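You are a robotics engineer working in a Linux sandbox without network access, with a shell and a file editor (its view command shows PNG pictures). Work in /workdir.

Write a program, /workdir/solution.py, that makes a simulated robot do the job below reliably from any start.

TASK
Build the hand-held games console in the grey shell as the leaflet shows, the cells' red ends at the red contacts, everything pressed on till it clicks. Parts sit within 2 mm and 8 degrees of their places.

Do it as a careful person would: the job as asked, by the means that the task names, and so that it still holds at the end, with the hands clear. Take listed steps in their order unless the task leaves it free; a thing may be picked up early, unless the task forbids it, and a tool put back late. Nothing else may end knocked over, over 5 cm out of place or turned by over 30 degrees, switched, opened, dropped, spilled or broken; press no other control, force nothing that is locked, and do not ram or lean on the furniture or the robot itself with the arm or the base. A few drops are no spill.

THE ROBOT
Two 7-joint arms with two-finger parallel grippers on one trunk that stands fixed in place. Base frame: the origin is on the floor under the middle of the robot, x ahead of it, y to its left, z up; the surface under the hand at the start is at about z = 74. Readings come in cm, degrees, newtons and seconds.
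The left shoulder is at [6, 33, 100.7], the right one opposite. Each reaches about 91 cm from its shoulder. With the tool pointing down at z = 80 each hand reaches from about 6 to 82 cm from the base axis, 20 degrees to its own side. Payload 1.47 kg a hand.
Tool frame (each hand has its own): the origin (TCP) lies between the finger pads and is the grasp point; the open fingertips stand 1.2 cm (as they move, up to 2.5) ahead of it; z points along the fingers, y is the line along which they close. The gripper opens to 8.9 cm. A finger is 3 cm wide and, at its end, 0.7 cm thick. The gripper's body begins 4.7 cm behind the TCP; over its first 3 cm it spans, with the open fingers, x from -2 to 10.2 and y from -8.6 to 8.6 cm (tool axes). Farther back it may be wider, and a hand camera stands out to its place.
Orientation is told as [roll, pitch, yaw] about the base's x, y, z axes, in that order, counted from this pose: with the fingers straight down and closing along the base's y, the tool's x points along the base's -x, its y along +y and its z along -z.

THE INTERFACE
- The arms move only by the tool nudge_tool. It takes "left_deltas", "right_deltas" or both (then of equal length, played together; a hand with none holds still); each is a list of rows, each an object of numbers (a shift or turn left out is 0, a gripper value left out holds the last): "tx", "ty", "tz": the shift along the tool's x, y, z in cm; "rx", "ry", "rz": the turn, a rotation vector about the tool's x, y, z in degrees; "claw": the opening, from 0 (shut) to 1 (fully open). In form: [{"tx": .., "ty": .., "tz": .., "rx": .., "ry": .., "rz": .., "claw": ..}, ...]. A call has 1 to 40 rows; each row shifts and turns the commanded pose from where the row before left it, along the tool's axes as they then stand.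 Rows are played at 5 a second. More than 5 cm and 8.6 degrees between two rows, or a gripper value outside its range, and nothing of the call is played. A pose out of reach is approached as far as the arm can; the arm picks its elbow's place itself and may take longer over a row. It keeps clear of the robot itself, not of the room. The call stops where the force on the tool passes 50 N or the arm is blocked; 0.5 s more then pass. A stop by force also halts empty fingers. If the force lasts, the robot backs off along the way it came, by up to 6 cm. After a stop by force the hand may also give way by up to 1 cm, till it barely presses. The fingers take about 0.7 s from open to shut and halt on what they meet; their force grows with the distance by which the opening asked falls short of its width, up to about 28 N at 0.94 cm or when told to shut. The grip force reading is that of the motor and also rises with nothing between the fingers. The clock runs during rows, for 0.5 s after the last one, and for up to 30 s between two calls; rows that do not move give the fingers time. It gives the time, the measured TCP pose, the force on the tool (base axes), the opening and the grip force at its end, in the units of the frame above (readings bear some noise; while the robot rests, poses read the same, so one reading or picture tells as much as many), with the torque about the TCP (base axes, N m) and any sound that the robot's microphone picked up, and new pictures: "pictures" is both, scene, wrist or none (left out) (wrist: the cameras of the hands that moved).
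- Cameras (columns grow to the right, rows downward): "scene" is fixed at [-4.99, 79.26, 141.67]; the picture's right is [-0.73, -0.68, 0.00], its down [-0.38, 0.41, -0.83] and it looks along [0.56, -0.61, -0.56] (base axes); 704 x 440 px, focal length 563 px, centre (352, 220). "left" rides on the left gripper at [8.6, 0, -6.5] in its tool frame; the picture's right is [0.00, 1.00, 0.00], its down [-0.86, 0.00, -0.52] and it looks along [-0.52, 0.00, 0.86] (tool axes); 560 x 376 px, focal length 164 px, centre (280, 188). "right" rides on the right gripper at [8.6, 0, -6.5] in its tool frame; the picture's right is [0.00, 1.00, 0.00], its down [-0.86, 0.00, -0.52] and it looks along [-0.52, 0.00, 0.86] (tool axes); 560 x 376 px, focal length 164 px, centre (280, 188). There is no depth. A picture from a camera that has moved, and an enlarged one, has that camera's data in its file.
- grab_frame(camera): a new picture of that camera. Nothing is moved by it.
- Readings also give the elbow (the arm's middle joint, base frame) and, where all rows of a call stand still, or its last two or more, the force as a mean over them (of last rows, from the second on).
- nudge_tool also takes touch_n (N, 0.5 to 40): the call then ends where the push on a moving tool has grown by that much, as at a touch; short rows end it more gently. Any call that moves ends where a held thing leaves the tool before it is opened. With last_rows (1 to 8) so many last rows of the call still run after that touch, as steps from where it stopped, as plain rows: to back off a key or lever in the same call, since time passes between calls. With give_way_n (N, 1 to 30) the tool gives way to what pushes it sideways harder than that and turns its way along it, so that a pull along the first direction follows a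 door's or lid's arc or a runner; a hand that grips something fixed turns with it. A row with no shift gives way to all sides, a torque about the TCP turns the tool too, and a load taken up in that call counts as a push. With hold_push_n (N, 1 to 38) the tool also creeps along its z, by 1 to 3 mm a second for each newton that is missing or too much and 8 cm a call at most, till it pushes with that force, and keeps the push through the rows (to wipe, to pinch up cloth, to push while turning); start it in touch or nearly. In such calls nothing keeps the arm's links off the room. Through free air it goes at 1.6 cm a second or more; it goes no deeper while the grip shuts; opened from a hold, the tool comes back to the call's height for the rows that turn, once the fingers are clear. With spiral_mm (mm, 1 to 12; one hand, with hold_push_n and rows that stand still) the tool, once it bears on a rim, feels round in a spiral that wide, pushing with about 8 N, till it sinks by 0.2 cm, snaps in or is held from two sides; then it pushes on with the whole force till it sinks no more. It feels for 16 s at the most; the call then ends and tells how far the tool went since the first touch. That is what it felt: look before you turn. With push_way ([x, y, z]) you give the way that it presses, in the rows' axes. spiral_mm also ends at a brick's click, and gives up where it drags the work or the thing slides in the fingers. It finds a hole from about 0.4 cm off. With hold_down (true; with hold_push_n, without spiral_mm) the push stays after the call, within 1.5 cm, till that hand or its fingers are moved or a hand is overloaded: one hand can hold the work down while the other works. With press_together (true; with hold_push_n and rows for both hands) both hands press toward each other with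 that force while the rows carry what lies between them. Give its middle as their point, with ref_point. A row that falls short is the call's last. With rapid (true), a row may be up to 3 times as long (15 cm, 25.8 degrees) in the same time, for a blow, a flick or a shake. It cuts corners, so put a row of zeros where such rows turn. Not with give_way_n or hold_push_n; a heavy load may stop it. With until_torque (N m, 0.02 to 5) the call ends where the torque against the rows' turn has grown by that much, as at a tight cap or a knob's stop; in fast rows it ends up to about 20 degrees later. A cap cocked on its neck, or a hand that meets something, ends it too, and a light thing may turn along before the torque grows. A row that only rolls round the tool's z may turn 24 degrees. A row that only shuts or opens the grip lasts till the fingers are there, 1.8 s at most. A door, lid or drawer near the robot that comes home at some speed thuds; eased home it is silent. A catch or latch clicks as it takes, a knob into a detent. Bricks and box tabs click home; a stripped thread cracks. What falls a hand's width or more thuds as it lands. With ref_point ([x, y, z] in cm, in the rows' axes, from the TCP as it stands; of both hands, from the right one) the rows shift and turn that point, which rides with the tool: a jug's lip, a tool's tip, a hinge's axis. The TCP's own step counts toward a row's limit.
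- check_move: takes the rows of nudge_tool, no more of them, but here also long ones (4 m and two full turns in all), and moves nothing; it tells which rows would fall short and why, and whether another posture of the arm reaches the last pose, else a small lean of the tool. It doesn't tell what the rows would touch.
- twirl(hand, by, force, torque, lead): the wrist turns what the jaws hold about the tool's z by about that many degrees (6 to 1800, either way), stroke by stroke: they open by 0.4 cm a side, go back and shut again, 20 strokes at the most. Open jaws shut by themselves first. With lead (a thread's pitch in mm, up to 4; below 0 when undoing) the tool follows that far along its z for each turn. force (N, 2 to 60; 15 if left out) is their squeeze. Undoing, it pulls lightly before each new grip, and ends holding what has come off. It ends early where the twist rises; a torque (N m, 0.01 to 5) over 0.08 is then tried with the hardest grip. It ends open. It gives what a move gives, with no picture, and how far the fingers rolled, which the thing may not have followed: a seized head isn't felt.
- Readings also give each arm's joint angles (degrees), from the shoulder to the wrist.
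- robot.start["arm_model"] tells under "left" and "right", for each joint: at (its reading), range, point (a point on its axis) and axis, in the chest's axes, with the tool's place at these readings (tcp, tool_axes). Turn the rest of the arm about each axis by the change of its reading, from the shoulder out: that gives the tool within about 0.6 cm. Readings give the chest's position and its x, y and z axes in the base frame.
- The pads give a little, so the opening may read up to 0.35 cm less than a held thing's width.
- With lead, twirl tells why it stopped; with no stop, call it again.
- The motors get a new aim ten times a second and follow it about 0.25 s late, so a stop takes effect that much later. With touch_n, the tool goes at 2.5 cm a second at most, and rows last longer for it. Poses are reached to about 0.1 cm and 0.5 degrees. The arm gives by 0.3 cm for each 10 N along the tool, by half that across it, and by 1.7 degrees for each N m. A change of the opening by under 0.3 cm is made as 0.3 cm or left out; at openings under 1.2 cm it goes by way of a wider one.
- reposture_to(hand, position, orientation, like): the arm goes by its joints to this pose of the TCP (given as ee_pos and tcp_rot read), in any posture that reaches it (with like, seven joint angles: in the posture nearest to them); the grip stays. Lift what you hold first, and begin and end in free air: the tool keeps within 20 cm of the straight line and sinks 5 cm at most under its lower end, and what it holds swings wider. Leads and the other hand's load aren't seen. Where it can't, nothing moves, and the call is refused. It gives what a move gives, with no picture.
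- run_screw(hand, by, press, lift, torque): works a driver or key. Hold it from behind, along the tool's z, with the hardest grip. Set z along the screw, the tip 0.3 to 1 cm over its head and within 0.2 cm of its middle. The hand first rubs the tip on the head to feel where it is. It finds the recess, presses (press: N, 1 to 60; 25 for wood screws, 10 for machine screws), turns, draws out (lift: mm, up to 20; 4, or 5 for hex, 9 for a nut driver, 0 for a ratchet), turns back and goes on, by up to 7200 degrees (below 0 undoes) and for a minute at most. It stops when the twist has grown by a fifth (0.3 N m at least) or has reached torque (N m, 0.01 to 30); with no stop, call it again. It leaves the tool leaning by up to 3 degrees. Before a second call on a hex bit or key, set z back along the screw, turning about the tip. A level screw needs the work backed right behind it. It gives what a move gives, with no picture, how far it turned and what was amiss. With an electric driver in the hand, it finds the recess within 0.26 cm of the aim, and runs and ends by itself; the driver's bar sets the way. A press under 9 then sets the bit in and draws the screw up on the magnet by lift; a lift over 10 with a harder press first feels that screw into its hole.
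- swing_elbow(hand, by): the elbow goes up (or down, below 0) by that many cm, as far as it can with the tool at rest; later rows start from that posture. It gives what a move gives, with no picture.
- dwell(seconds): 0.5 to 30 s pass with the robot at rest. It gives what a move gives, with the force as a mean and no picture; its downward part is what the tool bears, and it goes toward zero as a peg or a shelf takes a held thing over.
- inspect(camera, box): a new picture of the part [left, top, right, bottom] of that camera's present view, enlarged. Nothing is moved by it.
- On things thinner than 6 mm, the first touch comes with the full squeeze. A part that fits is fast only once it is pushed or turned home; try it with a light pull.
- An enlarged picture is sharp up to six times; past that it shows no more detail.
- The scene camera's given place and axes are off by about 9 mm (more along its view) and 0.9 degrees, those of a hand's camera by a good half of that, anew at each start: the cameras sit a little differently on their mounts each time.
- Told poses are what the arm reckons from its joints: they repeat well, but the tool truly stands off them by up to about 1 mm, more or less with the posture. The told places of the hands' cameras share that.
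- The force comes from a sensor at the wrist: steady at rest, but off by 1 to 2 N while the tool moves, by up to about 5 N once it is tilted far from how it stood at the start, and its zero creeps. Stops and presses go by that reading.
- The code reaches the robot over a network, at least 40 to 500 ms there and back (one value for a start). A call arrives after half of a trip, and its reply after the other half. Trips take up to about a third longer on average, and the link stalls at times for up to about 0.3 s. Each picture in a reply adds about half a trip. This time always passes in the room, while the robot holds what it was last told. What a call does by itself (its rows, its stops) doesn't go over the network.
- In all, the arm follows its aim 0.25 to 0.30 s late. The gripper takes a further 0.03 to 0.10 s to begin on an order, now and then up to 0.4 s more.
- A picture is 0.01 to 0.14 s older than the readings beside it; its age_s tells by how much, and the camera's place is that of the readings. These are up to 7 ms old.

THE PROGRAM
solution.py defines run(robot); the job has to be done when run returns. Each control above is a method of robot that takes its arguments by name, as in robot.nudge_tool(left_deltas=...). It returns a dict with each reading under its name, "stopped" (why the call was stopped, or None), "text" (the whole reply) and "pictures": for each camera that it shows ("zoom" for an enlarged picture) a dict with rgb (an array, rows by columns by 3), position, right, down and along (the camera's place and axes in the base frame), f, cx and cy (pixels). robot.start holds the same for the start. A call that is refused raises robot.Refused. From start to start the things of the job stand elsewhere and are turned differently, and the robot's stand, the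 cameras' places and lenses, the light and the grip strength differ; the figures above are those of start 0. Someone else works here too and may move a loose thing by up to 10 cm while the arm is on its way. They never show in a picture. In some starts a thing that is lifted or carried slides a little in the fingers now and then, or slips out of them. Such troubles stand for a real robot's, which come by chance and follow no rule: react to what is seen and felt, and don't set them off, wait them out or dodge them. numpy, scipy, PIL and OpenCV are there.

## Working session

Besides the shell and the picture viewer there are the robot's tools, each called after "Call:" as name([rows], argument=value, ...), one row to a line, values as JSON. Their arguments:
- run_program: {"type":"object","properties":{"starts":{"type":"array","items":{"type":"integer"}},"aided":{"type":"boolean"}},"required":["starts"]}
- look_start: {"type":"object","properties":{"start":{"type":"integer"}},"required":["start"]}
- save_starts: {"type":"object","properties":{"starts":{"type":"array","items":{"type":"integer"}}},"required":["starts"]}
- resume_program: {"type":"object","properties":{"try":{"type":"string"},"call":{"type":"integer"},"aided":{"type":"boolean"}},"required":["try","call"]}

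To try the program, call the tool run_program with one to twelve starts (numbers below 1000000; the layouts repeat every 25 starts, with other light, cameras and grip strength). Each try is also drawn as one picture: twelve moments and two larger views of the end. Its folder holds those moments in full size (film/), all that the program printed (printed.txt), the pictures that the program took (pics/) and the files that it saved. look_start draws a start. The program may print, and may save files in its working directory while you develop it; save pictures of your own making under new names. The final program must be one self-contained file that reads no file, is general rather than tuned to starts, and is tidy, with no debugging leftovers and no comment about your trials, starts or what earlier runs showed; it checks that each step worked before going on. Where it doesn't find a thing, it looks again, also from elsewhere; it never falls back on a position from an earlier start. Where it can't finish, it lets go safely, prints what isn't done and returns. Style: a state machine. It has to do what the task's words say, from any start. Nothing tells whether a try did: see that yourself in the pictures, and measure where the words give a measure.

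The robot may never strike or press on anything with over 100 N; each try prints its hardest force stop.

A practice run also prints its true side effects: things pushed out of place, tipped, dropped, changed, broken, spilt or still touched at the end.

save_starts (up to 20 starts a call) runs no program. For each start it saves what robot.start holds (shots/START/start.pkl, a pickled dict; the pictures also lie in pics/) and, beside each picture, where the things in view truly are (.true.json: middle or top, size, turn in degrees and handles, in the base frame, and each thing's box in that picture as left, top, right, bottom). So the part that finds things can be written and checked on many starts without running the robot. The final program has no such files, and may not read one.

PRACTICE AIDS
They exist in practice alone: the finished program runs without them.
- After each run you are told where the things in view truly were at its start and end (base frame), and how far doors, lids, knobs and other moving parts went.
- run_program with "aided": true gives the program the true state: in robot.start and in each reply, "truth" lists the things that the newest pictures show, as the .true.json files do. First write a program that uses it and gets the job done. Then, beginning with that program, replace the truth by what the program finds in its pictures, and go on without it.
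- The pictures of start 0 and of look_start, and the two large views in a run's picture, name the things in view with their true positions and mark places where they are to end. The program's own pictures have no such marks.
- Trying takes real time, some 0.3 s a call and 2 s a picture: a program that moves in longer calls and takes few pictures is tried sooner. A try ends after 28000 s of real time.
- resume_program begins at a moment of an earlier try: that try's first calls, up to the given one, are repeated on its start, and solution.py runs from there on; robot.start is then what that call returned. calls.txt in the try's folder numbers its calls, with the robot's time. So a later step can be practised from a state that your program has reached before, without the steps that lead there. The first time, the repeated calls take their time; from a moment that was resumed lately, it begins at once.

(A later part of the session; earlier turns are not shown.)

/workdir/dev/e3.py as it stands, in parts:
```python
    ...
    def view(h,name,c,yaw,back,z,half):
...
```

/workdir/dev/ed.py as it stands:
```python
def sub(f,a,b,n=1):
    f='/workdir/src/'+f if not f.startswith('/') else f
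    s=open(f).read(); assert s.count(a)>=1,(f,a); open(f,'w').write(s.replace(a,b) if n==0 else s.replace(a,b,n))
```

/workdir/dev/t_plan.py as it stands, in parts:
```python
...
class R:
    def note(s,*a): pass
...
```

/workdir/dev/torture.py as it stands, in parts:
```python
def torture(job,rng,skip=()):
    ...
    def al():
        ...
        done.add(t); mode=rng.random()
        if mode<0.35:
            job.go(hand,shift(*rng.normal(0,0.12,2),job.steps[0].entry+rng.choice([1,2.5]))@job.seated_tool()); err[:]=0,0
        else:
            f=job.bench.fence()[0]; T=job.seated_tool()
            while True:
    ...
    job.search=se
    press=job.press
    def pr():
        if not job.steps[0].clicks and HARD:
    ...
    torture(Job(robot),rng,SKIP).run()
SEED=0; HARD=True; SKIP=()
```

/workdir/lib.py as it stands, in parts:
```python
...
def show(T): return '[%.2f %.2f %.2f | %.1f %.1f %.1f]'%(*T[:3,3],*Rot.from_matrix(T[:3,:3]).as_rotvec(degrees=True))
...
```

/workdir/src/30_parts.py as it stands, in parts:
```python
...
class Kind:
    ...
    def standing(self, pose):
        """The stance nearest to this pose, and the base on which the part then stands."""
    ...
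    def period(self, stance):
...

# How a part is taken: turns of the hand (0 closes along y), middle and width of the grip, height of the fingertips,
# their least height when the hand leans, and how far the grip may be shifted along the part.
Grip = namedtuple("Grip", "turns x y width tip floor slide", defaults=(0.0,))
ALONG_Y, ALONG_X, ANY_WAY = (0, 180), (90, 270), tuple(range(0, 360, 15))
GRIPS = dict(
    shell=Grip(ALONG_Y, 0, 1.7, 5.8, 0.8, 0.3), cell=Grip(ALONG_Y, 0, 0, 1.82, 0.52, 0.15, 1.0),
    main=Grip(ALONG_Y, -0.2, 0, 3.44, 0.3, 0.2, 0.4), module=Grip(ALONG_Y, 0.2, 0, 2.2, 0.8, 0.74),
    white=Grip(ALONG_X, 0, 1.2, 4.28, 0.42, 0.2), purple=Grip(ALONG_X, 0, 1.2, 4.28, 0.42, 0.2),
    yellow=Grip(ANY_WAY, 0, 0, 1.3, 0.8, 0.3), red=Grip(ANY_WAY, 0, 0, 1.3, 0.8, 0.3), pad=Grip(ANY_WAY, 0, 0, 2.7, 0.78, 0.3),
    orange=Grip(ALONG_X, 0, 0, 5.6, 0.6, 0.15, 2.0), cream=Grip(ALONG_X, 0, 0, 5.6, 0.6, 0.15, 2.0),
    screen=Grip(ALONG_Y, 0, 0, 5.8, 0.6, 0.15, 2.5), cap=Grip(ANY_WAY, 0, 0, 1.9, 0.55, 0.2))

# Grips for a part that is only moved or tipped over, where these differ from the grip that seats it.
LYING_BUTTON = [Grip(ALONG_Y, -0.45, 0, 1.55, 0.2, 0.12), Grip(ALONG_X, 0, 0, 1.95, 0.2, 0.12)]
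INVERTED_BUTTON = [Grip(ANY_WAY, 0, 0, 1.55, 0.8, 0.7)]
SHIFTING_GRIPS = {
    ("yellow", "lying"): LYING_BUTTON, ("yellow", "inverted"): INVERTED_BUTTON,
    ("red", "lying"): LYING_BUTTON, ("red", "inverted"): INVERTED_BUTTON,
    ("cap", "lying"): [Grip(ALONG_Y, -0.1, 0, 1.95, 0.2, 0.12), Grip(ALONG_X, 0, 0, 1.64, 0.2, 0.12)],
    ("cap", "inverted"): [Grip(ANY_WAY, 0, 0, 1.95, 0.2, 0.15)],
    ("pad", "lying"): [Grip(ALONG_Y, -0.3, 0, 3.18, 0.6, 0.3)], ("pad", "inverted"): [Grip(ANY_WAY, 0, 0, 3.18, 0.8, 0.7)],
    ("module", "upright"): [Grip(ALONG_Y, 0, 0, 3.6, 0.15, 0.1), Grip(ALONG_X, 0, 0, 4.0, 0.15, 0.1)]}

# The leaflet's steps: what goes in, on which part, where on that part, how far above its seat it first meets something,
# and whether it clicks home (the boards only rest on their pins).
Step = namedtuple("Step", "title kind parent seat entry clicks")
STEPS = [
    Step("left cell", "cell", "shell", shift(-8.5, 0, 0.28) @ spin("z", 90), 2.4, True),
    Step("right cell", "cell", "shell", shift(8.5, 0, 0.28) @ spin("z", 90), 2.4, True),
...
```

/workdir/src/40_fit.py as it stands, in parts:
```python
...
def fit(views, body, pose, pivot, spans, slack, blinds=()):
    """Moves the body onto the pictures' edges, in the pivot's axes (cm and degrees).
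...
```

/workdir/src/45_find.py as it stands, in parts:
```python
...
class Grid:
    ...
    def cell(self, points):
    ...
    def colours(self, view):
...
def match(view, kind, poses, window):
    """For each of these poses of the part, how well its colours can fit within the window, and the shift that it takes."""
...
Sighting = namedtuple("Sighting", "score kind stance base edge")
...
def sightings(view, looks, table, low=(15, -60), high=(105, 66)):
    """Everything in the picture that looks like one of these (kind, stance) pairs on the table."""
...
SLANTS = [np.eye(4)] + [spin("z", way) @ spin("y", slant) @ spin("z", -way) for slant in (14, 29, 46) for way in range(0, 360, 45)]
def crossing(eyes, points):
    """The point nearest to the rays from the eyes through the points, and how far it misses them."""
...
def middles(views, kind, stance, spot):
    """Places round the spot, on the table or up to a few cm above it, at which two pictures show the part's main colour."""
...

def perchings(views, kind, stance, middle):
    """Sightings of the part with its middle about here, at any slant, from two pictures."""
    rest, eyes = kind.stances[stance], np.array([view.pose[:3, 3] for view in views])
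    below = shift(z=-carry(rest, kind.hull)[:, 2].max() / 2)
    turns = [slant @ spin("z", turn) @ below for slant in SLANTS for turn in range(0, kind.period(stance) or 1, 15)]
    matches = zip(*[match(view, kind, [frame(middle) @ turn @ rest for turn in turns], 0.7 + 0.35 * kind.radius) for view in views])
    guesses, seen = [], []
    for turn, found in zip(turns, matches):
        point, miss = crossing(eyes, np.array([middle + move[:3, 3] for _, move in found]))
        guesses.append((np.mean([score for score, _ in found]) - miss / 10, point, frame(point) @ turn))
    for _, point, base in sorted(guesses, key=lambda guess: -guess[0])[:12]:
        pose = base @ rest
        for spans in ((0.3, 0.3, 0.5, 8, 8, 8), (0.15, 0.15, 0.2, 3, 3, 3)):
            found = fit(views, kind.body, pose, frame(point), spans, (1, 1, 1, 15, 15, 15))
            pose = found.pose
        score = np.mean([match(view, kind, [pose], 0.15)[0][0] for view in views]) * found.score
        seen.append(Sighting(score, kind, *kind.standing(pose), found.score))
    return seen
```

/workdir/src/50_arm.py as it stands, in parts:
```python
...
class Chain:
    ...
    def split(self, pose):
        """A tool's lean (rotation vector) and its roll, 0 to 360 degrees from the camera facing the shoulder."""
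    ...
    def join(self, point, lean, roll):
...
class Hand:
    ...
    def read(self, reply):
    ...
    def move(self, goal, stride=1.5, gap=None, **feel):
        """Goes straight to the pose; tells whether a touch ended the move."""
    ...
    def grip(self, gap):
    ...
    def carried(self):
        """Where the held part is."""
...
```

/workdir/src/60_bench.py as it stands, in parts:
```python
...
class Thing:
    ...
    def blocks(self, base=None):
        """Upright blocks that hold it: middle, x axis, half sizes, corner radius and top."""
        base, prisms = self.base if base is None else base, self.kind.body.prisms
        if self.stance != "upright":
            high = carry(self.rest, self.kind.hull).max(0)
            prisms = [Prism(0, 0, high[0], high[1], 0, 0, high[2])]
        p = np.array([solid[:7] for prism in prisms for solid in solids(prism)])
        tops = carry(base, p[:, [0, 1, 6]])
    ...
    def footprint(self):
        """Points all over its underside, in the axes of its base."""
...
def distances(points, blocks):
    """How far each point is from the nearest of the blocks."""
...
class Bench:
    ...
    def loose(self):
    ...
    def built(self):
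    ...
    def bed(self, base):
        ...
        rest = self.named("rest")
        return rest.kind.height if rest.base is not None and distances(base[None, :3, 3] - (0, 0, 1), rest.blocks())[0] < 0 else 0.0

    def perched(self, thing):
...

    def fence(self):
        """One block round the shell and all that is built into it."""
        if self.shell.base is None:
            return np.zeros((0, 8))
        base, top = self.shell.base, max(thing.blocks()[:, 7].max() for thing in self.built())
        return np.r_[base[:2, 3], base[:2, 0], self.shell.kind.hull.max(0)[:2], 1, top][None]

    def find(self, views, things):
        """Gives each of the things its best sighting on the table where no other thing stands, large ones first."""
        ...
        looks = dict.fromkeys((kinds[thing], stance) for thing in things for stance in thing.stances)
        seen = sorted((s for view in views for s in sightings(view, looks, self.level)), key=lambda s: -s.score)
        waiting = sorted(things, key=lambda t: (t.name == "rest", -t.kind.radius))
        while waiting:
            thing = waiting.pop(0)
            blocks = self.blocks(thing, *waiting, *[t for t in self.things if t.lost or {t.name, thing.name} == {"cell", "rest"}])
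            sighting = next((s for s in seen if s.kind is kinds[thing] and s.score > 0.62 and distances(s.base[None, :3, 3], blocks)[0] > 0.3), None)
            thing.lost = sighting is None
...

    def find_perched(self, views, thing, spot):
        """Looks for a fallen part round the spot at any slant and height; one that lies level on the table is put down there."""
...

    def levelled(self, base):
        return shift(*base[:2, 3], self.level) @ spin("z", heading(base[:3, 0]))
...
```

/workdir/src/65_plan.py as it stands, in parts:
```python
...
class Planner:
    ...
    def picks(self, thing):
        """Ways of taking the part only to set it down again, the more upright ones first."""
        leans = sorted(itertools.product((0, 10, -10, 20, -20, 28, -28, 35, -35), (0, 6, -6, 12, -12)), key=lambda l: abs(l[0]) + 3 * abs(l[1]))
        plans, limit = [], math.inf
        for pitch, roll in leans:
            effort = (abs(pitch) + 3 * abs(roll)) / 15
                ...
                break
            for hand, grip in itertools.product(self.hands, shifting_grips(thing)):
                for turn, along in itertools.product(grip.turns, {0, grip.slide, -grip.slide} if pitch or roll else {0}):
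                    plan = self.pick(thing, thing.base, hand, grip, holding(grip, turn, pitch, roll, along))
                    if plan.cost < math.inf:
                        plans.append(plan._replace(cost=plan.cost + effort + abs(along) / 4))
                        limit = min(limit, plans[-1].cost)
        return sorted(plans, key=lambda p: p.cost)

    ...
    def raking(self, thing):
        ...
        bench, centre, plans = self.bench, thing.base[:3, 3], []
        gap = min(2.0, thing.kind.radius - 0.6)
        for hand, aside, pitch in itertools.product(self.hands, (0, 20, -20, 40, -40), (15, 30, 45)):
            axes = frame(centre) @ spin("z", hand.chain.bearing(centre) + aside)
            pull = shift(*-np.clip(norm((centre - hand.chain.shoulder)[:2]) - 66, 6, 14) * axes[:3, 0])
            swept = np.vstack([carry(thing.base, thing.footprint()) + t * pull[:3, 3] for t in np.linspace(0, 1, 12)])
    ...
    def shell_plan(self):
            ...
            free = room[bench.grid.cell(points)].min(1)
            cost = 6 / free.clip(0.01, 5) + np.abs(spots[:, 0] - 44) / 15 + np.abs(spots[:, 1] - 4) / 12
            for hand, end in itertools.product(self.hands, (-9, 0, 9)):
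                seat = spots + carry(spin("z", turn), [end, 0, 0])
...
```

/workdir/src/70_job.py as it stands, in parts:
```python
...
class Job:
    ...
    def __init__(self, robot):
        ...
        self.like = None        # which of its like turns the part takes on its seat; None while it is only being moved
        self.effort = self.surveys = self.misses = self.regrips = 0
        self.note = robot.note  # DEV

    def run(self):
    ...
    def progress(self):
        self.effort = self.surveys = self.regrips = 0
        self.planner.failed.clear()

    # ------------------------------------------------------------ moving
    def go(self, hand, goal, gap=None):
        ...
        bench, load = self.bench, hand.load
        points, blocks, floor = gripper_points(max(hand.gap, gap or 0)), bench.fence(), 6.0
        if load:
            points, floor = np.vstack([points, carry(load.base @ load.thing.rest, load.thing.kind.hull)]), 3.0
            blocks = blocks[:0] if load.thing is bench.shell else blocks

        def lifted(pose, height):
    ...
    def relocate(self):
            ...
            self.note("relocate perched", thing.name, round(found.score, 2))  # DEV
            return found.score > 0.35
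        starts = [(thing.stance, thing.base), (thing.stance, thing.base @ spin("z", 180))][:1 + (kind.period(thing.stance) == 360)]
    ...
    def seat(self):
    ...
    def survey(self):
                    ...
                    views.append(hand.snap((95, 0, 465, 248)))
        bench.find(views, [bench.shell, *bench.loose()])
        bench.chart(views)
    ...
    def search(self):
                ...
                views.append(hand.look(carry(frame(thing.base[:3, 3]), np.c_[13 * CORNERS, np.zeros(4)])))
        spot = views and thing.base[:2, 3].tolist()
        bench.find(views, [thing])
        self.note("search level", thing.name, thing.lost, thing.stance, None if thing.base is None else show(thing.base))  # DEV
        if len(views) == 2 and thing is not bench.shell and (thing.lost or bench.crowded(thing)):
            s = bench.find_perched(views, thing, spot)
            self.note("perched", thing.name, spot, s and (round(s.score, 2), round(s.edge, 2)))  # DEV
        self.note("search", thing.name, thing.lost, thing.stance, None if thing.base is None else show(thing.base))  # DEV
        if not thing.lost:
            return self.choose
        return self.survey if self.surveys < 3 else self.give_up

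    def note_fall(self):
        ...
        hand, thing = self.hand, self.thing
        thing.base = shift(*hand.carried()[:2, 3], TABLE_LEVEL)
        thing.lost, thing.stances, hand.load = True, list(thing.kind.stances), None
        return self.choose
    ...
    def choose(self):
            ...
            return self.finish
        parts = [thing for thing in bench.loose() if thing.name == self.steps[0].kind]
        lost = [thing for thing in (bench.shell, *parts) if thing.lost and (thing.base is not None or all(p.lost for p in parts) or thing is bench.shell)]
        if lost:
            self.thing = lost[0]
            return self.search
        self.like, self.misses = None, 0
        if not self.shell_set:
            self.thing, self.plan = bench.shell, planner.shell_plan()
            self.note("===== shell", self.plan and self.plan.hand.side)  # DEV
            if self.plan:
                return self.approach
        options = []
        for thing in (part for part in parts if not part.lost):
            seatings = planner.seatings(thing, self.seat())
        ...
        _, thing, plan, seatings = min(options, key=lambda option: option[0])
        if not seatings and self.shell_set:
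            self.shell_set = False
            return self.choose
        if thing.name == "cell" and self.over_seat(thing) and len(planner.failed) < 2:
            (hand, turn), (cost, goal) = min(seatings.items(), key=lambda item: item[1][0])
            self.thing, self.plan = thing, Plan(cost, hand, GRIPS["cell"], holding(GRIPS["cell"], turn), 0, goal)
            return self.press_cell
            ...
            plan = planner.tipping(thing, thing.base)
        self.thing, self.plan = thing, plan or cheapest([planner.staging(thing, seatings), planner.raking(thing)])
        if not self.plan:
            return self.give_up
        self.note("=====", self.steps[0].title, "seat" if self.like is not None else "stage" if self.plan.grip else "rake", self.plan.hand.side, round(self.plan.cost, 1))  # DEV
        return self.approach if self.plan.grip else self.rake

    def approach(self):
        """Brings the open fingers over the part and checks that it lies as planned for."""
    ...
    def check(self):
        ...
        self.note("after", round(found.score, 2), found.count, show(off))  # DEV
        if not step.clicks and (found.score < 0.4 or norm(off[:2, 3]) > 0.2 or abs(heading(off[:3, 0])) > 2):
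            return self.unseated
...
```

View /workdir/v/a.png

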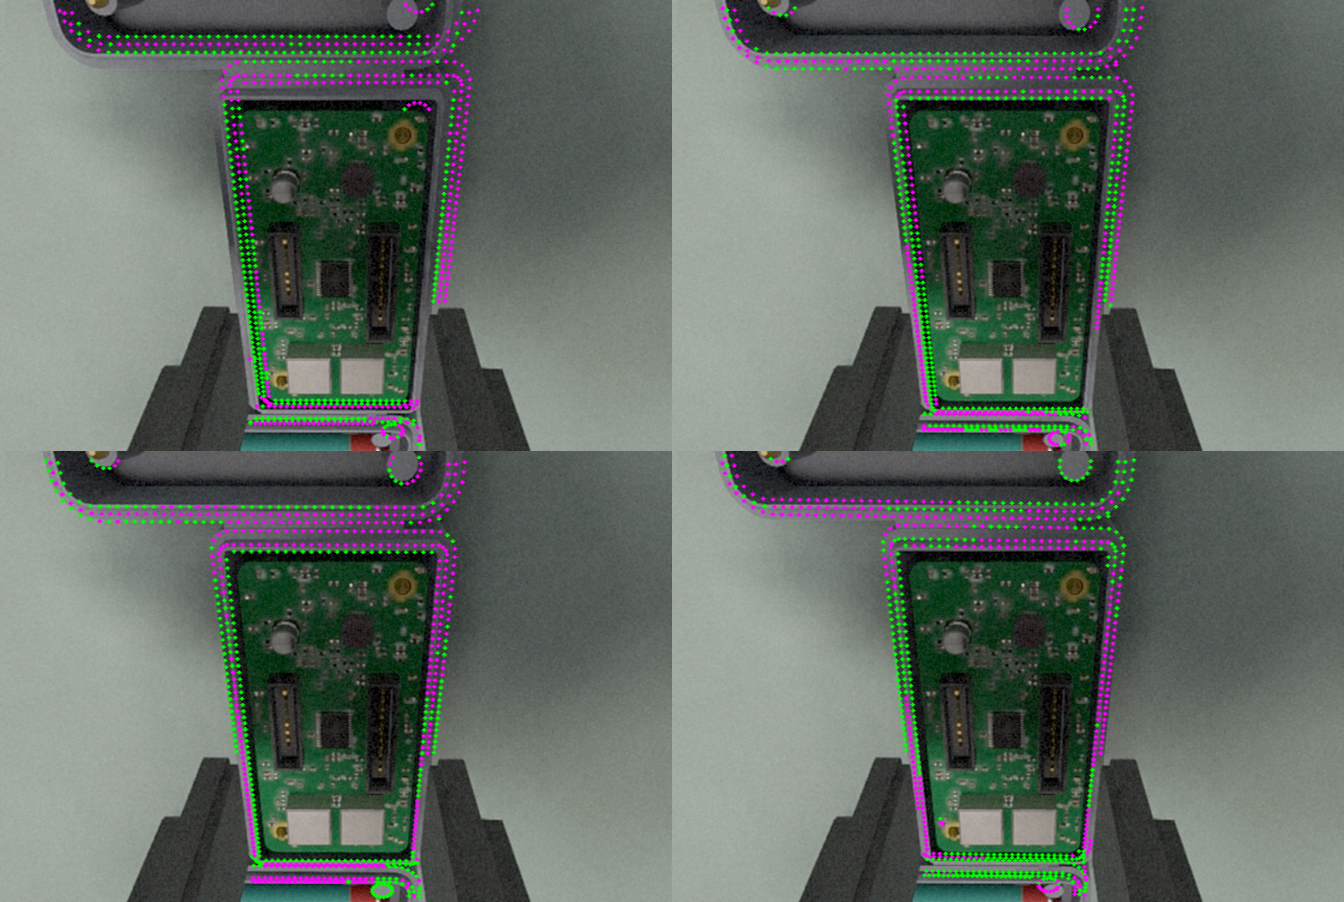

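```bash
cd /workdir && python - <<'E'
import glob,re
for f in sorted(glob.glob('runs/01[23]*/calls.log')):
    o=[];t=''
    L=[l for l in open(f) if l.startswith('   >')]
    for i,l in enumerate(L):
        w=l.replace('[',' ').replace(']',' ').split()
        if w[1]=='=====': t=w[2]+w[3][:1]
        if w[1]=='shell' and w[2][0]=='0':
            x,y,r=float(w[4]),float(w[5]),float(w[10])
            if max(abs(x),abs(y))>0.14 or float(w[2])<0.45: o.append('%s%s(%s %.2f %.2f %.1f)'%(t,'*' if i+1<len(L) and 'after' in L[i+1] else '',w[2],x,y,r))
    print(f[5:16],' '.join(o))
E
```

```text
012_start0/ computerm(0.65 0.03 -0.16 -0.3) purplek*(0.61 0.50 0.01 0.7) screenc*(0.79 -0.08 -0.15 -0.1)
012_start4/ computerm(0.68 0.21 0.07 -0.0) redb(0.58 -0.16 0.11 0.0)
012_start6/ computerm*(0.64 -0.15 0.24 0.4) whitek(0.43 0.08 -0.03 0.0) purplek(0.43 0.03 -0.00 -0.4) purplek*(0.42 -0.35 -0.32 -0.4) yellowb(0.48 0.01 0.17 -0.0) orangeg(0.54 0.08 -0.15 0.5) orangeg*(0.51 -0.15 0.14 0.1)
012_start9/ computerm(0.58 0.07 -0.27 0.1) computerm(0.63 0.06 -0.21 0.2) computerm*(0.67 0.16 0.05 -0.2)
013_start1/ rightc*(0.58 0.17 -0.04 0.6)
013_start10 
013_start3/ leftc*(0.57 0.21 -0.03 -0.6) rightc*(0.47 0.36 0.07 1.0) mainb(0.64 0.10 -0.15 -0.8)
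013_start7/ leftc*(0.5 -0.16 0.12 0.8) mainb*(0.4 -0.29 0.22 0.4) mainb(0.55 0.21 -0.36 -0.2)
```

```bash
cd /workdir && python - <<'E'
import sys; sys.path.insert(0,'dev')
from ed import sub
s=open('src/30_parts.py').read()
a=s.index('# How a part is taken'); b=s.index("# The leaflet's steps")
s=s[:a]+'''# How a part is taken: turns of the hand (0 closes along y), middle and width of the grip, height of the fingertips,
# their least height when the hand leans, how far the grip may then be shifted along the part, and how far it may lean sideways.
Grip = namedtuple("Grip", "turns x y width tip floor slide roll", defaults=(0.0, 0))
ALONG_Y, ALONG_X, ANY_WAY = (0, 180), (90, 270), tuple(range(0, 360, 15))
GRIPS = dict(
    shell=Grip(ALONG_Y, 0, 1.7, 5.8, 0.8, 0.3, 2.0, 6), cell=Grip(ALONG_Y, 0, 0, 1.82, 0.52, 0.15, 1.0, 6),
    main=Grip(ALONG_Y, -0.2, 0, 3.44, 0.3, 0.22, 0.4), module=Grip(ALONG_Y, 0.2, 0, 2.2, 0.8, 0.74),
    white=Grip(ALONG_X, 0, 1.2, 4.28, 0.42, 0.22), purple=Grip(ALONG_X, 0, 1.2, 4.28, 0.42, 0.22),
    yellow=Grip(ANY_WAY, 0, 0, 1.3, 0.8, 0.3), red=Grip(ANY_WAY, 0, 0, 1.3, 0.8, 0.3), pad=Grip(ANY_WAY, 0, 0, 2.7, 0.78, 0.3),
    orange=Grip(ALONG_X, 0, 0, 5.6, 0.6, 0.15, 2.0, 6), cream=Grip(ALONG_X, 0, 0, 5.6, 0.6, 0.15, 2.0, 6),
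    screen=Grip(ALONG_Y, 0, 0, 5.8, 0.6, 0.15, 2.5, 6), cap=Grip(ANY_WAY, 0, 0, 1.9, 0.55, 0.2))

# Grips for a part that is only moved or tipped over, where there are others than the grip that seats it.
LYING_BUTTON = [Grip(ALONG_Y, -0.45, 0, 1.55, 0.2, 0.12), Grip(ALONG_X, 0, 0, 1.95, 0.2, 0.12)]
INVERTED_BUTTON = [Grip(ANY_WAY, 0, 0, 1.55, 0.8, 0.7)]
KEY_BOARD = [GRIPS["white"], Grip(ALONG_Y, 0, 2.2, 1.6, 0.42, 0.25)]
SHIFTING_GRIPS = {
    ("yellow", "lying"): LYING_BUTTON, ("yellow", "inverted"): INVERTED_BUTTON,
    ("red", "lying"): LYING_BUTTON, ("red", "inverted"): INVERTED_BUTTON,
    ("cap", "lying"): [Grip(ALONG_Y, -0.1, 0, 1.95, 0.2, 0.12), Grip(ALONG_X, 0, 0, 1.64, 0.2, 0.12)],
    ("cap", "inverted"): [Grip(ANY_WAY, 0, 0, 1.95, 0.2, 0.15)],
    ("pad", "lying"): [Grip(ALONG_Y, -0.3, 0, 3.18, 0.6, 0.3)], ("pad", "inverted"): [Grip(ANY_WAY, 0, 0, 3.18, 0.8, 0.7)],
    ("cell", "lying"): [GRIPS["cell"], Grip(ALONG_X, 0, 0, 6.49, 0.3, 0.15)],
    ("main", "upright"): [GRIPS["main"], *(Grip(ALONG_X, 1.0, y, 5.63, 0.3, 0.22) for y in (1.15, -1.15))],
    ("white", "upright"): KEY_BOARD, ("purple", "upright"): KEY_BOARD,
    ("module", "upright"): [Grip(ALONG_Y, 0, 0, 3.6, 0.15, 0.1), Grip(ALONG_X, 0, 0, 4.0, 0.15, 0.1), GRIPS["module"]]}

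'''+s[b:]
open('src/30_parts.py','w').write(s)

sub('65_plan.py','''(0, 6, -6, 12, -12)), key''','''(0, 6, -6)), key''')
sub('65_plan.py','''        plans, limit = [], math.inf
''','''        plans, limit, own = [], math.inf, thing.blocks(np.eye(4))
''')
sub('65_plan.py','''            for hand, grip in itertools.product(self.hands, shifting_grips(thing)):
                for turn, along in itertools.product(grip.turns, {0, grip.slide, -grip.slide} if pitch or roll else {0}):
                    plan = self.pick(thing, thing.base, hand, grip, holding(grip, turn, pitch, roll, along))
                    if plan.cost < math.inf:
                        plans.append(plan._replace(cost=plan.cost + effort + abs(along) / 4))
                        limit = min(limit, plans[-1].cost)
''','''            for rank, grip in enumerate(shifting_grips(thing)):
                slide = grip.slide if pitch else max(grip.slide, 0.9)
                for hand, turn, along in itertools.product(self.hands, grip.turns if abs(roll) <= grip.roll else (), {0, slide, -slide}):
                    plan = self.pick(thing, thing.base, hand, grip, holding(grip, turn, pitch, roll, along))
                    if plan.cost < math.inf and distances(carry(plan.hold, fingertips(plan.gap)), own).min() > 0.08:
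                        plans.append(plan._replace(cost=plan.cost + effort + 0.5 * bool(along) + 0.5 * bool(rank)))
                        limit = min(limit, plans[-1].cost)
''')
sub('65_plan.py','''            cost = 6 / free.clip(0.01, 5) + np.abs(spots[:, 0] - 44) / 15 + np.abs(spots[:, 1] - 4) / 12
''','''            cost = 5 / free.clip(0.01, 4) + np.maximum((42 - spots[:, 0]) / 4, (spots[:, 0] - 46) / 15).clip(0) + np.abs(spots[:, 1] - 4) / 12
''')
sub('65_plan.py','''        gap = min(2.0, thing.kind.radius - 0.6)
        for hand, aside, pitch in itertools.product(self.hands, (0, 20, -20, 40, -40), (15, 30, 45)):
''','''        gap = min(2.0, thing.kind.radius - 0.6)
        hands = [hand for hand in self.hands if norm((centre - hand.chain.shoulder)[:2]) > 66 and not bench.perched(thing)]
        for hand, aside, pitch in itertools.product(hands, (0, 20, -20, 40, -40), (15, 30, 45)):
''')

s=open('src/45_find.py').read()
a=s.index('def perchings')
s=s[:a]+'''def perchings(views, kind, stance, middle):
    """The likeliest bases, at any slant, for the part with its middle about here, from its colours in two pictures."""
    rest, eyes = kind.stances[stance], np.array([view.pose[:3, 3] for view in views])
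    below = shift(z=-carry(rest, kind.hull)[:, 2].max() / 2)
    turns = [slant @ spin("z", turn) @ below for slant in SLANTS for turn in range(0, kind.period(stance) or 1, 15)]
    matches = zip(*[match(view, kind, [frame(middle) @ turn @ rest for turn in turns], 0.7 + 0.35 * kind.radius) for view in views])
    guesses = []
    for turn, found in zip(turns, matches):
        point, miss = crossing(eyes, np.array([middle + move[:3, 3] for _, move in found]))
        guesses.append((np.mean([score for score, _ in found]) - miss / 10, frame(point) @ turn))
    bases = [base for _, base in sorted(guesses, key=lambda guess: -guess[0])]
    return bases[:10] + [base for base in bases[10:] if base[2, 2] > 0.99][:2]


def trace_aloft(views, kind, pose):
    """Fits the part's edges in two pictures, free in all ways, and rates the outcome by edges and colours."""
    for spans in ((0.4, 0.4, 0.5, 8, 8, 8), (0.15, 0.15, 0.2, 3, 3, 3)):
        found = fit(views, kind.body, pose, frame(carry(pose, kind.hull).mean(0)), spans, (1, 1, 1, 15, 15, 15))
        pose = found.pose
    score = np.mean([match(view, kind, [pose], 0.15)[0][0] for view in views]) * found.score
    return Sighting(score, kind, *kind.standing(pose), found.score)
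'''
open('src/45_find.py','w').write(s)

s=open('src/60_bench.py').read()
a=s.index('    def find_perched'); b=s.index('    def levelled')
s=s[:a]+'''    def find_perched(self, views, thing, hints):
        """Looks for a fallen part in the hinted poses and, at any slant and height, round them."""
        kind, spot = thing.kind, self.levelled(hints[0])[:3, 3]
        twins = [carry(t.base @ t.rest, kind.hull).mean(0) for t in self.things if t.kind is kind and not t.lost and t is not thing]
        poses = hints + [base @ kind.stances[stance] for stance in thing.stances for middle in middles(views, kind, stance, spot)
                         for base in perchings(views, kind, stance, middle)]
        for s in sorted((trace_aloft(views, kind, pose) for pose in poses), key=lambda s: -s.score):
            points = carry(s.base @ kind.stances[s.stance], kind.hull)
            if s.edge > 0.55 and points[:, 2].min() > self.level - 0.5 and all(norm(points.mean(0) - twin) > 1.2 for twin in twins):
                level = s.base[2, 3] < self.level + 0.4 and s.base[2, 2] > 0.996
                thing.stance, thing.base, thing.lost = s.stance, self.levelled(s.base) if level else s.base, False
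                return s
        return None

'''+s[b:]
open('src/60_bench.py','w').write(s)
sub('60_bench.py','''        seen = sorted((s for view in views for s in sightings(view, looks, self.level)), key=lambda s: -s.score)
''','''        seen = sorted((s for view in views for s in sightings(view, looks, self.level)), key=lambda s: -s.score)
        seen = [s for s in seen if s.score > 0.62 and (s.kind is not kinds.get(self.shell) or self.holds(s.base))]
''')
sub('60_bench.py',' and s.score > 0.62 and distances',' and distances')
sub('60_bench.py','''    def find(self, views, things):''','''    def holds(self, base):
        """Whether the shell can stand here, as far as the table has been charted."""
        return not self.inland.any() or self.inland[self.grid.cell(carry(base, self.shell.footprint()))].min() > 0

    def find(self, views, things):''')

sub('70_job.py','''        bench.find(views, [bench.shell, *bench.loose()])''','''        bench.find(views, [bench.shell] * bench.shell.lost + bench.loose())''')
sub('70_job.py','''        spot = views and thing.base[:2, 3].tolist()
''','''        last = thing.base @ thing.rest if views else None
''')
sub('70_job.py','''            s = bench.find_perched(views, thing, spot)
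            self.note("perched", thing.name, spot, s and (round(s.score, 2), round(s.edge, 2)))  # DEV
''','''            hints = [raised(last, self.seat()[2, 3] - thing.base[2, 3] + height) for height in (0.1, 0.7)]
            s = bench.find_perched(views, thing, hints)
            self.note("perched", thing.name, s and (round(s.score, 2), round(s.edge, 2)), show(last))  # DEV
''')
sub('70_job.py','''        last = thing.base @ thing.rest if views else None
''','''        hints = [shift(z=self.seat()[2, 3] + height - thing.base[2, 3]) @ thing.base @ thing.rest for height in (0.1, 0.7)] if len(views) == 2 else []
''')
sub('70_job.py','''            hints = [raised(last, self.seat()[2, 3] - thing.base[2, 3] + height) for height in (0.1, 0.7)]
''','')
sub('70_job.py','if len(views) == 2 and thing is not bench.shell and','if hints and thing is not bench.shell and')
sub('70_job.py',', show(last))',', show(hints[0]))')
sub('70_job.py','''        return self.survey if self.surveys < 3 else self.give_up
''','''        return self.survey if self.surveys < 2 + self.made_room else self.make_room
''')
sub('70_job.py','''        thing.base = shift(*hand.carried()[:2, 3], TABLE_LEVEL)
''','''        thing.base = self.bench.levelled(hand.pose @ hand.load.base)
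''')
sub('70_job.py','''        parts = [thing for thing in bench.loose() if thing.name == self.steps[0].kind]
        lost = [thing for thing in (bench.shell, *parts) if thing.lost and (thing.base is not None or all(p.lost for p in parts) or thing is bench.shell)]
        if lost:
            self.thing = lost[0]
            return self.search
        self.like, self.misses = None, 0
        if not self.shell_set:
            self.thing, self.plan = bench.shell, planner.shell_plan()
            self.note("===== shell", self.plan and self.plan.hand.side)  # DEV
            if self.plan:
                return self.approach
        options = []
''','''        self.thing, self.like, self.misses = bench.shell, None, 0
        if bench.shell.lost:
            return self.search
        if not self.shell_set:
            self.plan = planner.shell_plan()
            self.note("===== shell", self.plan and self.plan.hand.side)  # DEV
            if self.plan:
                return self.approach
            self.shell_set = True
        parts, options = [thing for thing in bench.loose() if thing.name == self.steps[0].kind], []
        for self.thing in parts:
            if self.thing.lost and (self.thing.base is not None or all(part.lost for part in parts)):
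                return self.search
''')
sub('70_job.py','''        if not seatings and self.shell_set:
            self.shell_set = False
            return self.choose
''','''        self.thing = thing
        if not seatings:
            return self.make_room
''')
sub('70_job.py','''            self.thing, self.plan = thing, Plan(cost,''','''            self.plan = Plan(cost,''')
sub('70_job.py','''        self.thing, self.plan = thing, plan or cheapest([planner.staging(thing, seatings), planner.raking(thing)])
        if not self.plan:
            return self.give_up
''','''        self.plan = plan or cheapest([planner.staging(thing, seatings), planner.raking(thing)])
        if not self.plan:
            return self.make_room
''')
sub('70_job.py','''    def approach(self):''','''    def make_room(self):
        """A part can't be found, taken or seated as things stand: the shell is moved, once in a step."""
        self.note("MAKE ROOM")  # DEV
        if self.made_room or self.bench.shell.lost:
            return self.give_up
        self.made_room, self.shell_set, self.thing.lost = True, False, True
        return self.choose

    def approach(self):''')
sub('70_job.py','''        self.effort = self.surveys = self.misses = self.regrips = 0
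''','''        self.effort = self.surveys = self.misses = self.regrips = 0
        self.made_room = False
''')
sub('70_job.py','''        self.effort = self.surveys = self.regrips = 0
''','''        self.effort = self.surveys = self.regrips = 0
        self.made_room = False
''')
sub('70_job.py','return found.score > 0.35','return found.score > 0.48')
sub('70_job.py','found.score < 0.4 or norm(off','found.score < 0.33 or norm(off')
E
cp dev/t_plan.py t.py; python t.py 1 3 4 6 & python t.py 7 9 10 11; wait
```

```text
1 6s []; shell l c2.8 lean0/0 ->37,4 y-90; cell: l0.1; cell: l0.7; main: stage(l c2.7 lean28/0) l0.4; module: r1.0; white: l1.3; purple: r0.5; yellow: tip(l c0.3 lean14/0) l0.9; red: tip(l c0.9 lean14/0) l1.5; pad: l0.5; orange: l0.3; cream: r0.7; screen: r0.6; cap: r0.7; cap: l0.8
3 6s []; shell l c3.8 lean0/0 ->33,4 y-90; cell: l0.3; cell: l0.9; main: l0.4; module: r0.7; white: l1.2; purple: r0.8; yellow: stage(r c2.4 lean28/0) tip(r c0.2 lean14/0) r0.5; red: tip(r c0.1 lean14/0) r1.0; pad: l1.1; orange: l0.6; cream: r0.5; screen: r0.4; cap: stage(r c1.3 lean10/0) r0.7; cap: stage(l c2.0 lean28/0) l0.9
4 8s []; shell l c1.7 lean0/0 ->42,6 y10; cell: l0.2; cell: l0.5; main: l0.2; module: r0.7; white: stage(l c1.9 lean20/0) l1.5; purple: r1.2; yellow: stage(r c0.1 lean0/0) tip(r c0.0 lean14/0) r0.6; red: tip(l c0.8 lean14/0) l1.1; pad: l0.8; orange: stage(l c2.0 lean28/0) l0.8; cream: r1.1; screen: stage(l c5.4 lean35/5) l0.5; cap: r0.5; cap: l0.4
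6 7s []; shell l c2.6 lean0/0 ->38,4 y-90; cell: l0.4; cell: l0.8; main: stage(l c1.2 lean10/0) l0.7; module: stage(r c2.6 lean28/0) r0.7; white: l0.6; purple: r0.6; yellow: tip(l c0.4 lean14/0) l0.9; red: tip(r c0.2 lean14/0) r0.9; pad: l0.5; orange: stage(l c1.9 lean28/0) l0.6; cream: stage(r c2.0 lean28/0) r0.7; screen: r0.6; cap: r0.7; cap: l1.9
7 7s []; shell r c1.4 lean0/0 ->42,4 y170; cell: l0.7; cell: l0.7; main: l0.7; module: r1.0; white: l1.1; purple: stage(r c2.8 lean28/0) r0.8; yellow: tip(r c0.4 lean14/0) r0.8; red: tip(r c0.3 lean14/0) r1.1; pad: l1.8; orange: l0.9; cream: r0.8; screen: stage(r c1.7 lean10/0) r0.5; cap: l0.8; cap: r0.4
9 12s []; shell l c2.4 lean0/0 ->40,4 y0; cell: l0.6; cell: l0.3; main: l0.5; module: r0.8; white: l0.7; purple: l0.9; yellow: tip(r c0.1 lean14/0) r0.5; red: tip(r c0.1 lean14/0) r1.0; pad: l1.0; orange: stage(l c4.9 lean35/5) l0.9; cream: stage(l c2.8 lean28/0) l0.6; screen: stage(r c1.5 lean6/6) r0.5; cap: l0.4; cap: stage(l c0.9 lean10/0) l0.4
10 15s []; shell l c2.2 lean0/0 ->42,14 y-170; cell: l0.1; cell: l0.8; main: stage(l c1.4 lean10/0) l0.9; module: r1.7; white: l0.8; purple: r1.2; yellow: stage(r c0.1 lean0/0) tip(r c1.9 lean14/0) r0.9; red: tip(r c0.3 lean14/0) r1.3; pad: l0.6; orange: stage(l c1.9 lean20/0) l0.7; cream: stage(r c3.5 lean12/6) r0.7; screen: stage(l c1.4 lean6/6) l0.5; cap: stage(l c1.0 lean10/0) l0.3; cap: r0.7
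11 7s []; shell l c3.4 lean0/0 ->56,11 y-50; cell: l0.3; cell: l0.5; main: l0.3; module: l1.1; white: l0.6; purple: r0.9; yellow: stage(l c1.2 lean0/0) tip(l c0.1 lean14/0) l0.7; red: stage(r c2.4 lean28/0) tip(r c0.1 lean14/0) r1.0; pad: l1.6; orange: stage(l c3.4 lean35/0) l0.4; cream: r0.5; screen: r0.8; cap: r1.4; cap: l0.5
```

```bash
cd /workdir && python - <<'E'
import sys; sys.path.insert(0,'dev')
from ed import sub
sub('60_bench.py','''        if self.stance != "upright":
            high = carry(self.rest, self.kind.hull).max(0)
            prisms = [Prism(0, 0, high[0], high[1], 0, 0, high[2])]
''','''        if self.stance != "upright" or base[2, 2] < 0.999:
            level = frame(base[:3, 3]) @ spin("z", heading(base[:3, 0]))
            points, base = carry(inv(level) @ base @ self.rest, self.kind.hull), level
            low, high = points.min(0), points.max(0)
            prisms = [Prism(*(low + high)[:2] / 2, *(high - low)[:2] / 2, 0, 0, high[2])]
''')
sub('60_bench.py','''    def fence(self):
        """One block round the shell and all that is built into it."""
        if self.shell.base is None:
            return np.zeros((0, 8))
        base, top = self.shell.base, max(thing.blocks()[:, 7].max() for thing in self.built())
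        return np.r_[base[:2, 3], base[:2, 0], self.shell.kind.hull.max(0)[:2], 1, top][None]
''','''    def fence(self, held):
        """Blocks round what stands high and isn't held: the shell with all that is built into it, and perched parts."""
        if self.shell.base is None or held is self.shell:
            return np.zeros((0, 8))
        base, top = self.shell.base, max(thing.blocks()[:, 7].max() for thing in self.built())
        return np.vstack([np.r_[base[:2, 3], base[:2, 0], self.shell.kind.hull.max(0)[:2], 1, top],
                          *(thing.blocks() for thing in self.loose() if thing is not held and not thing.lost and self.perched(thing))])
''')
sub('70_job.py','bench.fence(), 6.0','bench.fence(load and load.thing), 6.0')
sub('70_job.py','''            blocks = blocks[:0] if load.thing is bench.shell else blocks
''','')
sub('/workdir/dev/torture.py','fence()[0]','fence(None)[0]')
sub('/workdir/dev/torture.py','mode<0.35','mode<0.5',0)
sub('/workdir/dev/torture.py','HARD=True; SKIP=()','HARD=False; SKIP=("left cell","right cell","main board","computer module")')
sub('/workdir/dev/torture.py','''    press=job.press
''','''    staging=job.planner.staging; raked=set()
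    def st(thing,seatings):
        if thing.name in('orange','cream','screen','main','shell') and thing.name not in raked and job.planner.raking(thing):
            raked.add(thing.name); return None
        return staging(thing,seatings)
    job.planner.staging=st
    press=job.press
''')
E
./mk.sh dev/torture.py
```

```text
(no output)
```

Call:
run_program(starts=[10,11,7,4], aided=true)

```text
start 10: the program ran to its end; ended at 1223 s after 793 calls; force stops 0; side effects: none; picture: runs/014_start10/film.png
truly, at the start (base frame, cm): grey console shell middle [59.7, 14.9, 75.4], turned -124.0 degrees; green main board middle [77.8, 31.6, 74.4], turned -75.0 degrees; white key board middle [68.3, 46.0, 75.3], turned 11.0 degrees; purple key board middle [42.8, 0.7, 75.3], turned 34.0 degrees; teal lithium cell middle [57.9, 56.6, 74.9], turned 70.0 degrees; teal lithium cell middle [57.1, 39.2, 75.3], turned -127.0 degrees; blue computer module middle [48.1, -20.9, 74.7], turned 42.0 degrees; black direction pad middle [38.9, 30.5, 74.9], turned 106.0 degrees; red button middle [61.8, -9.7, 74.7], turned -24.0 degrees; yellow button middle [69.3, -9.4, 74.7], turned -161.0 degrees; orange grip cover middle [79.0, 56.0, 75.0], turned -93.0 degrees; cream grip cover middle [80.6, -23.7, 75.0], turned 19.0 degrees; black screen cover middle [76.1, 18.7, 75.0], turned -99.0 degrees; grey thumb cap middle [75.7, 9.7, 74.8], turned 46.0 degrees; grey thumb cap middle [60.8, -5.5, 74.8], turned 161.0 degrees; cream cell rest middle [58.4, 41.0, 74.5], turned -127.0 degrees
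truly, at the end (base frame, cm): grey console shell middle [45.9, 3.9, 75.4], turned 180.0 degrees; green main board middle [45.9, 2.2, 76.7], turned 180.0 degrees; white key board middle [54.4, 3.9, 77.6], turned -180.0 degrees; purple key board middle [37.4, 3.9, 77.6], turned 180.0 degrees; teal lithium cell middle [37.4, 4.0, 75.2], turned -180.0 degrees; teal lithium cell middle [54.4, 3.9, 75.2], turned -180.0 degrees; blue computer module middle [45.9, 2.2, 77.2], turned 180.0 degrees; black direction pad middle [54.4, 5.5, 77.7], turned 90.0 degrees; red button middle [36.5, 4.7, 77.7], turned -159.0 degrees; yellow button middle [38.3, 6.0, 77.7], turned 106.0 degrees; orange grip cover middle [54.4, 3.9, 77.3], turned 180.0 degrees; cream grip cover middle [37.4, 4.0, 77.3], turned 180.0 degrees; black screen cover middle [45.9, 2.2, 77.4], turned 180.0 degrees; grey thumb cap middle [75.7, 9.7, 74.8], turned 46.0 degrees; grey thumb cap middle [60.8, -5.5, 74.8], turned 161.0 degrees; cream cell rest middle [58.4, 40.9, 74.5], turned -127.0 degrees
Not done: screen cover, left thumb cap, right thumb cap

start 11: the program ran to its end; ended at 1497 s after 905 calls; force stops 0; side effects: none; picture: runs/014_start11/film.png
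truly, at the start (base frame, cm): grey console shell middle [57.8, 14.6, 75.4], turned -130.0 degrees; green main board middle [69.8, 40.6, 74.4], turned -122.0 degrees; white key board middle [56.8, 31.6, 75.3], turned -95.0 degrees; purple key board middle [66.1, -7.0, 75.3], turned -180.0 degrees; teal lithium cell middle [57.1, 54.3, 74.9], turned 97.0 degrees; teal lithium cell middle [39.9, 30.4, 74.9], turned 39.0 degrees; blue computer module middle [52.7, -2.0, 74.7], turned 16.0 degrees; black direction pad middle [73.0, 56.8, 74.9], turned 15.0 degrees; yellow button middle [71.2, 8.5, 74.7], turned 167.0 degrees; orange grip cover middle [85.8, 45.9, 75.0], turned -119.0 degrees; cream grip cover middle [52.3, -22.4, 75.0], turned -66.0 degrees; black screen cover middle [66.5, -24.2, 75.0], turned -48.0 degrees; grey thumb cap middle [41.4, 9.8, 74.8], turned 81.0 degrees; grey thumb cap middle [57.8, -13.2, 74.8], turned -126.0 degrees; cream cell rest middle [53.8, 42.0, 74.5], turned -90.0 degrees
truly, at the end (base frame, cm): grey console shell middle [46.7, 0.3, 75.4], turned -170.0 degrees; green main board middle [47.0, -1.4, 76.7], turned -171.0 degrees; white key board middle [55.0, 1.7, 77.6], turned -171.0 degrees; purple key board middle [38.3, -1.1, 77.6], turned -170.0 degrees; teal lithium cell middle [55.1, 1.7, 75.2], turned -171.0 degrees; teal lithium cell middle [38.3, -1.1, 75.2], turned -171.0 degrees; blue computer module middle [47.0, -1.4, 77.2], turned -171.0 degrees; black direction pad middle [54.8, 3.3, 77.7], turned -170.0 degrees; red button middle [37.3, -0.6, 77.7], turned 121.0 degrees; yellow button middle [38.8, 1.1, 77.7], turned -74.0 degrees; orange grip cover middle [55.1, 1.7, 77.3], turned -171.0 degrees; cream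 grip cover middle [38.3, -1.1, 77.3], turned -171.0 degrees; black screen cover middle [47.0, -1.4, 77.3], turned 10.0 degrees; grey thumb cap middle [38.6, -3.3, 79.1], turned -124.0 degrees; grey thumb cap middle [55.4, -0.5, 79.1], turned -138.0 degrees; cream cell rest middle [53.8, 42.0, 74.5], turned -90.0 degrees
The console is built.

start 7: the program ran to its end; ended at 1346 s after 784 calls; force stops 0; side effects: none; picture: runs/014_start7/film.png
truly, at the start (base frame, cm): grey console shell middle [50.0, 5.3, 75.4], turned 149.0 degrees; green main board middle [73.4, 20.2, 74.4], turned -65.0 degrees; white key board middle [62.4, 23.2, 75.3], turned 13.0 degrees; purple key board middle [84.0, -18.8, 75.3], turned 143.0 degrees; teal lithium cell middle [34.1, 38.2, 74.9], turned 104.0 degrees; teal lithium cell middle [50.0, 23.0, 74.9], turned 35.0 degrees; blue computer module middle [50.9, -21.8, 74.7], turned -21.0 degrees; black direction pad middle [75.9, 46.7, 74.9], turned -166.0 degrees; red button middle [47.1, -15.8, 74.7], turned 146.0 degrees; yellow button middle [66.2, 3.8, 74.7], turned 137.0 degrees; orange grip cover middle [63.7, 38.1, 75.0], turned -25.0 degrees; cream grip cover middle [68.5, -18.1, 75.0], turned 27.0 degrees; black screen cover middle [72.9, -3.5, 75.0], turned -95.0 degrees; grey thumb cap middle [53.5, 34.2, 74.8], turned 164.0 degrees; grey thumb cap middle [60.8, -9.6, 74.8], turned -163.0 degrees; cream cell rest middle [53.8, 42.0, 74.5], turned -90.0 degrees
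truly, at the end (base frame, cm): grey console shell middle [42.0, 4.1, 75.4], turned 100.0 degrees; green main board middle [40.3, 3.8, 76.7], turned 101.0 degrees; white key board middle [43.6, -4.2, 77.6], turned 100.0 degrees; purple key board middle [40.4, 12.5, 77.6], turned 100.0 degrees; teal lithium cell middle [40.5, 12.5, 75.2], turned 101.0 degrees; teal lithium cell middle [43.5, -4.2, 75.2], turned 100.0 degrees; blue computer module middle [40.3, 3.8, 77.2], turned 101.0 degrees; black direction pad middle [45.1, -4.0, 77.7], turned 100.0 degrees; red button middle [41.0, 13.5, 77.7], turned 26.0 degrees; yellow button middle [42.7, 12.0, 77.7], turned -92.0 degrees; orange grip cover middle [43.5, -4.2, 77.3], turned 100.0 degrees; cream grip cover middle [40.5, 12.5, 77.3], turned 100.0 degrees; black screen cover middle [40.3, 3.8, 77.4], turned -80.0 degrees; grey thumb cap middle [53.5, 34.2, 74.8], turned 164.0 degrees; grey thumb cap middle [60.8, -9.6, 74.8], turned -163.0 degrees; cream cell rest middle [53.8, 42.0, 74.5], turned -90.0 degrees
Not done: screen cover, left thumb cap, right thumb cap

start 4: the program ran to its end; ended at 764 s after 530 calls; force stops 0; side effects: none; picture: runs/014_start4/film.png
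truly, at the start (base frame, cm): grey console shell middle [66.8, 13.0, 75.4], turned -90.0 degrees; green main board middle [52.9, 21.7, 74.4], turned 11.0 degrees; white key board middle [77.9, 24.1, 75.3], turned 2.0 degrees; purple key board middle [57.6, -19.3, 75.3], turned 171.0 degrees; teal lithium cell middle [50.6, 47.5, 74.9], turned 70.0 degrees; teal lithium cell middle [47.3, 30.6, 74.9], turned 176.0 degrees; blue computer module middle [51.1, -3.8, 74.7], turned -12.0 degrees; black direction pad middle [57.5, 29.4, 74.9], turned -7.0 degrees; red button middle [65.6, -3.0, 74.7], turned -178.0 degrees; yellow button middle [72.4, -22.2, 74.7], turned 172.0 degrees; orange grip cover middle [81.4, 45.8, 75.0], turned -42.0 degrees; cream grip cover middle [72.4, -12.5, 75.0], turned -60.0 degrees; black screen cover middle [78.1, 1.8, 75.0], turned -91.0 degrees; grey thumb cap middle [59.7, 11.7, 74.8], turned 179.0 degrees; grey thumb cap middle [61.7, -26.3, 74.8], turned 2.0 degrees
truly, at the end (base frame, cm): grey console shell middle [42.5, 4.2, 75.4], turned 92.0 degrees; green main board middle [40.7, 4.2, 76.7], turned 92.0 degrees; white key board middle [42.7, -4.3, 77.6], turned 92.0 degrees; purple key board middle [49.4, 28.5, 75.3], turned 6.0 degrees; teal lithium cell middle [42.7, -4.3, 75.2], turned 92.0 degrees; teal lithium cell middle [42.2, 12.7, 75.2], turned 92.0 degrees; blue computer module middle [40.7, 4.2, 77.2], turned 92.0 degrees; black direction pad middle [57.5, 29.4, 74.9], turned -7.0 degrees; red button middle [50.3, 27.9, 75.5], turned -56.0 degrees; yellow button middle [48.7, 26.3, 75.4], turned 179.0 degrees; orange grip cover middle [81.4, 45.8, 75.0], turned -42.0 degrees; cream grip cover middle [72.4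, -12.5, 75.0], turned -60.0 degrees; black screen cover middle [78.1, 1.8, 75.0], turned -91.0 degrees; grey thumb cap middle [59.7, 11.7, 74.8], turned 179.0 degrees; grey thumb cap middle [61.7, -26.3, 74.8], turned 2.0 degrees; cream cell rest middle [58.8, 42.0, 74.5], turned -90.0 degrees
Not done: red button, direction pad, orange grip cover, cream grip cover, screen cover, left thumb cap, right thumb cap
```

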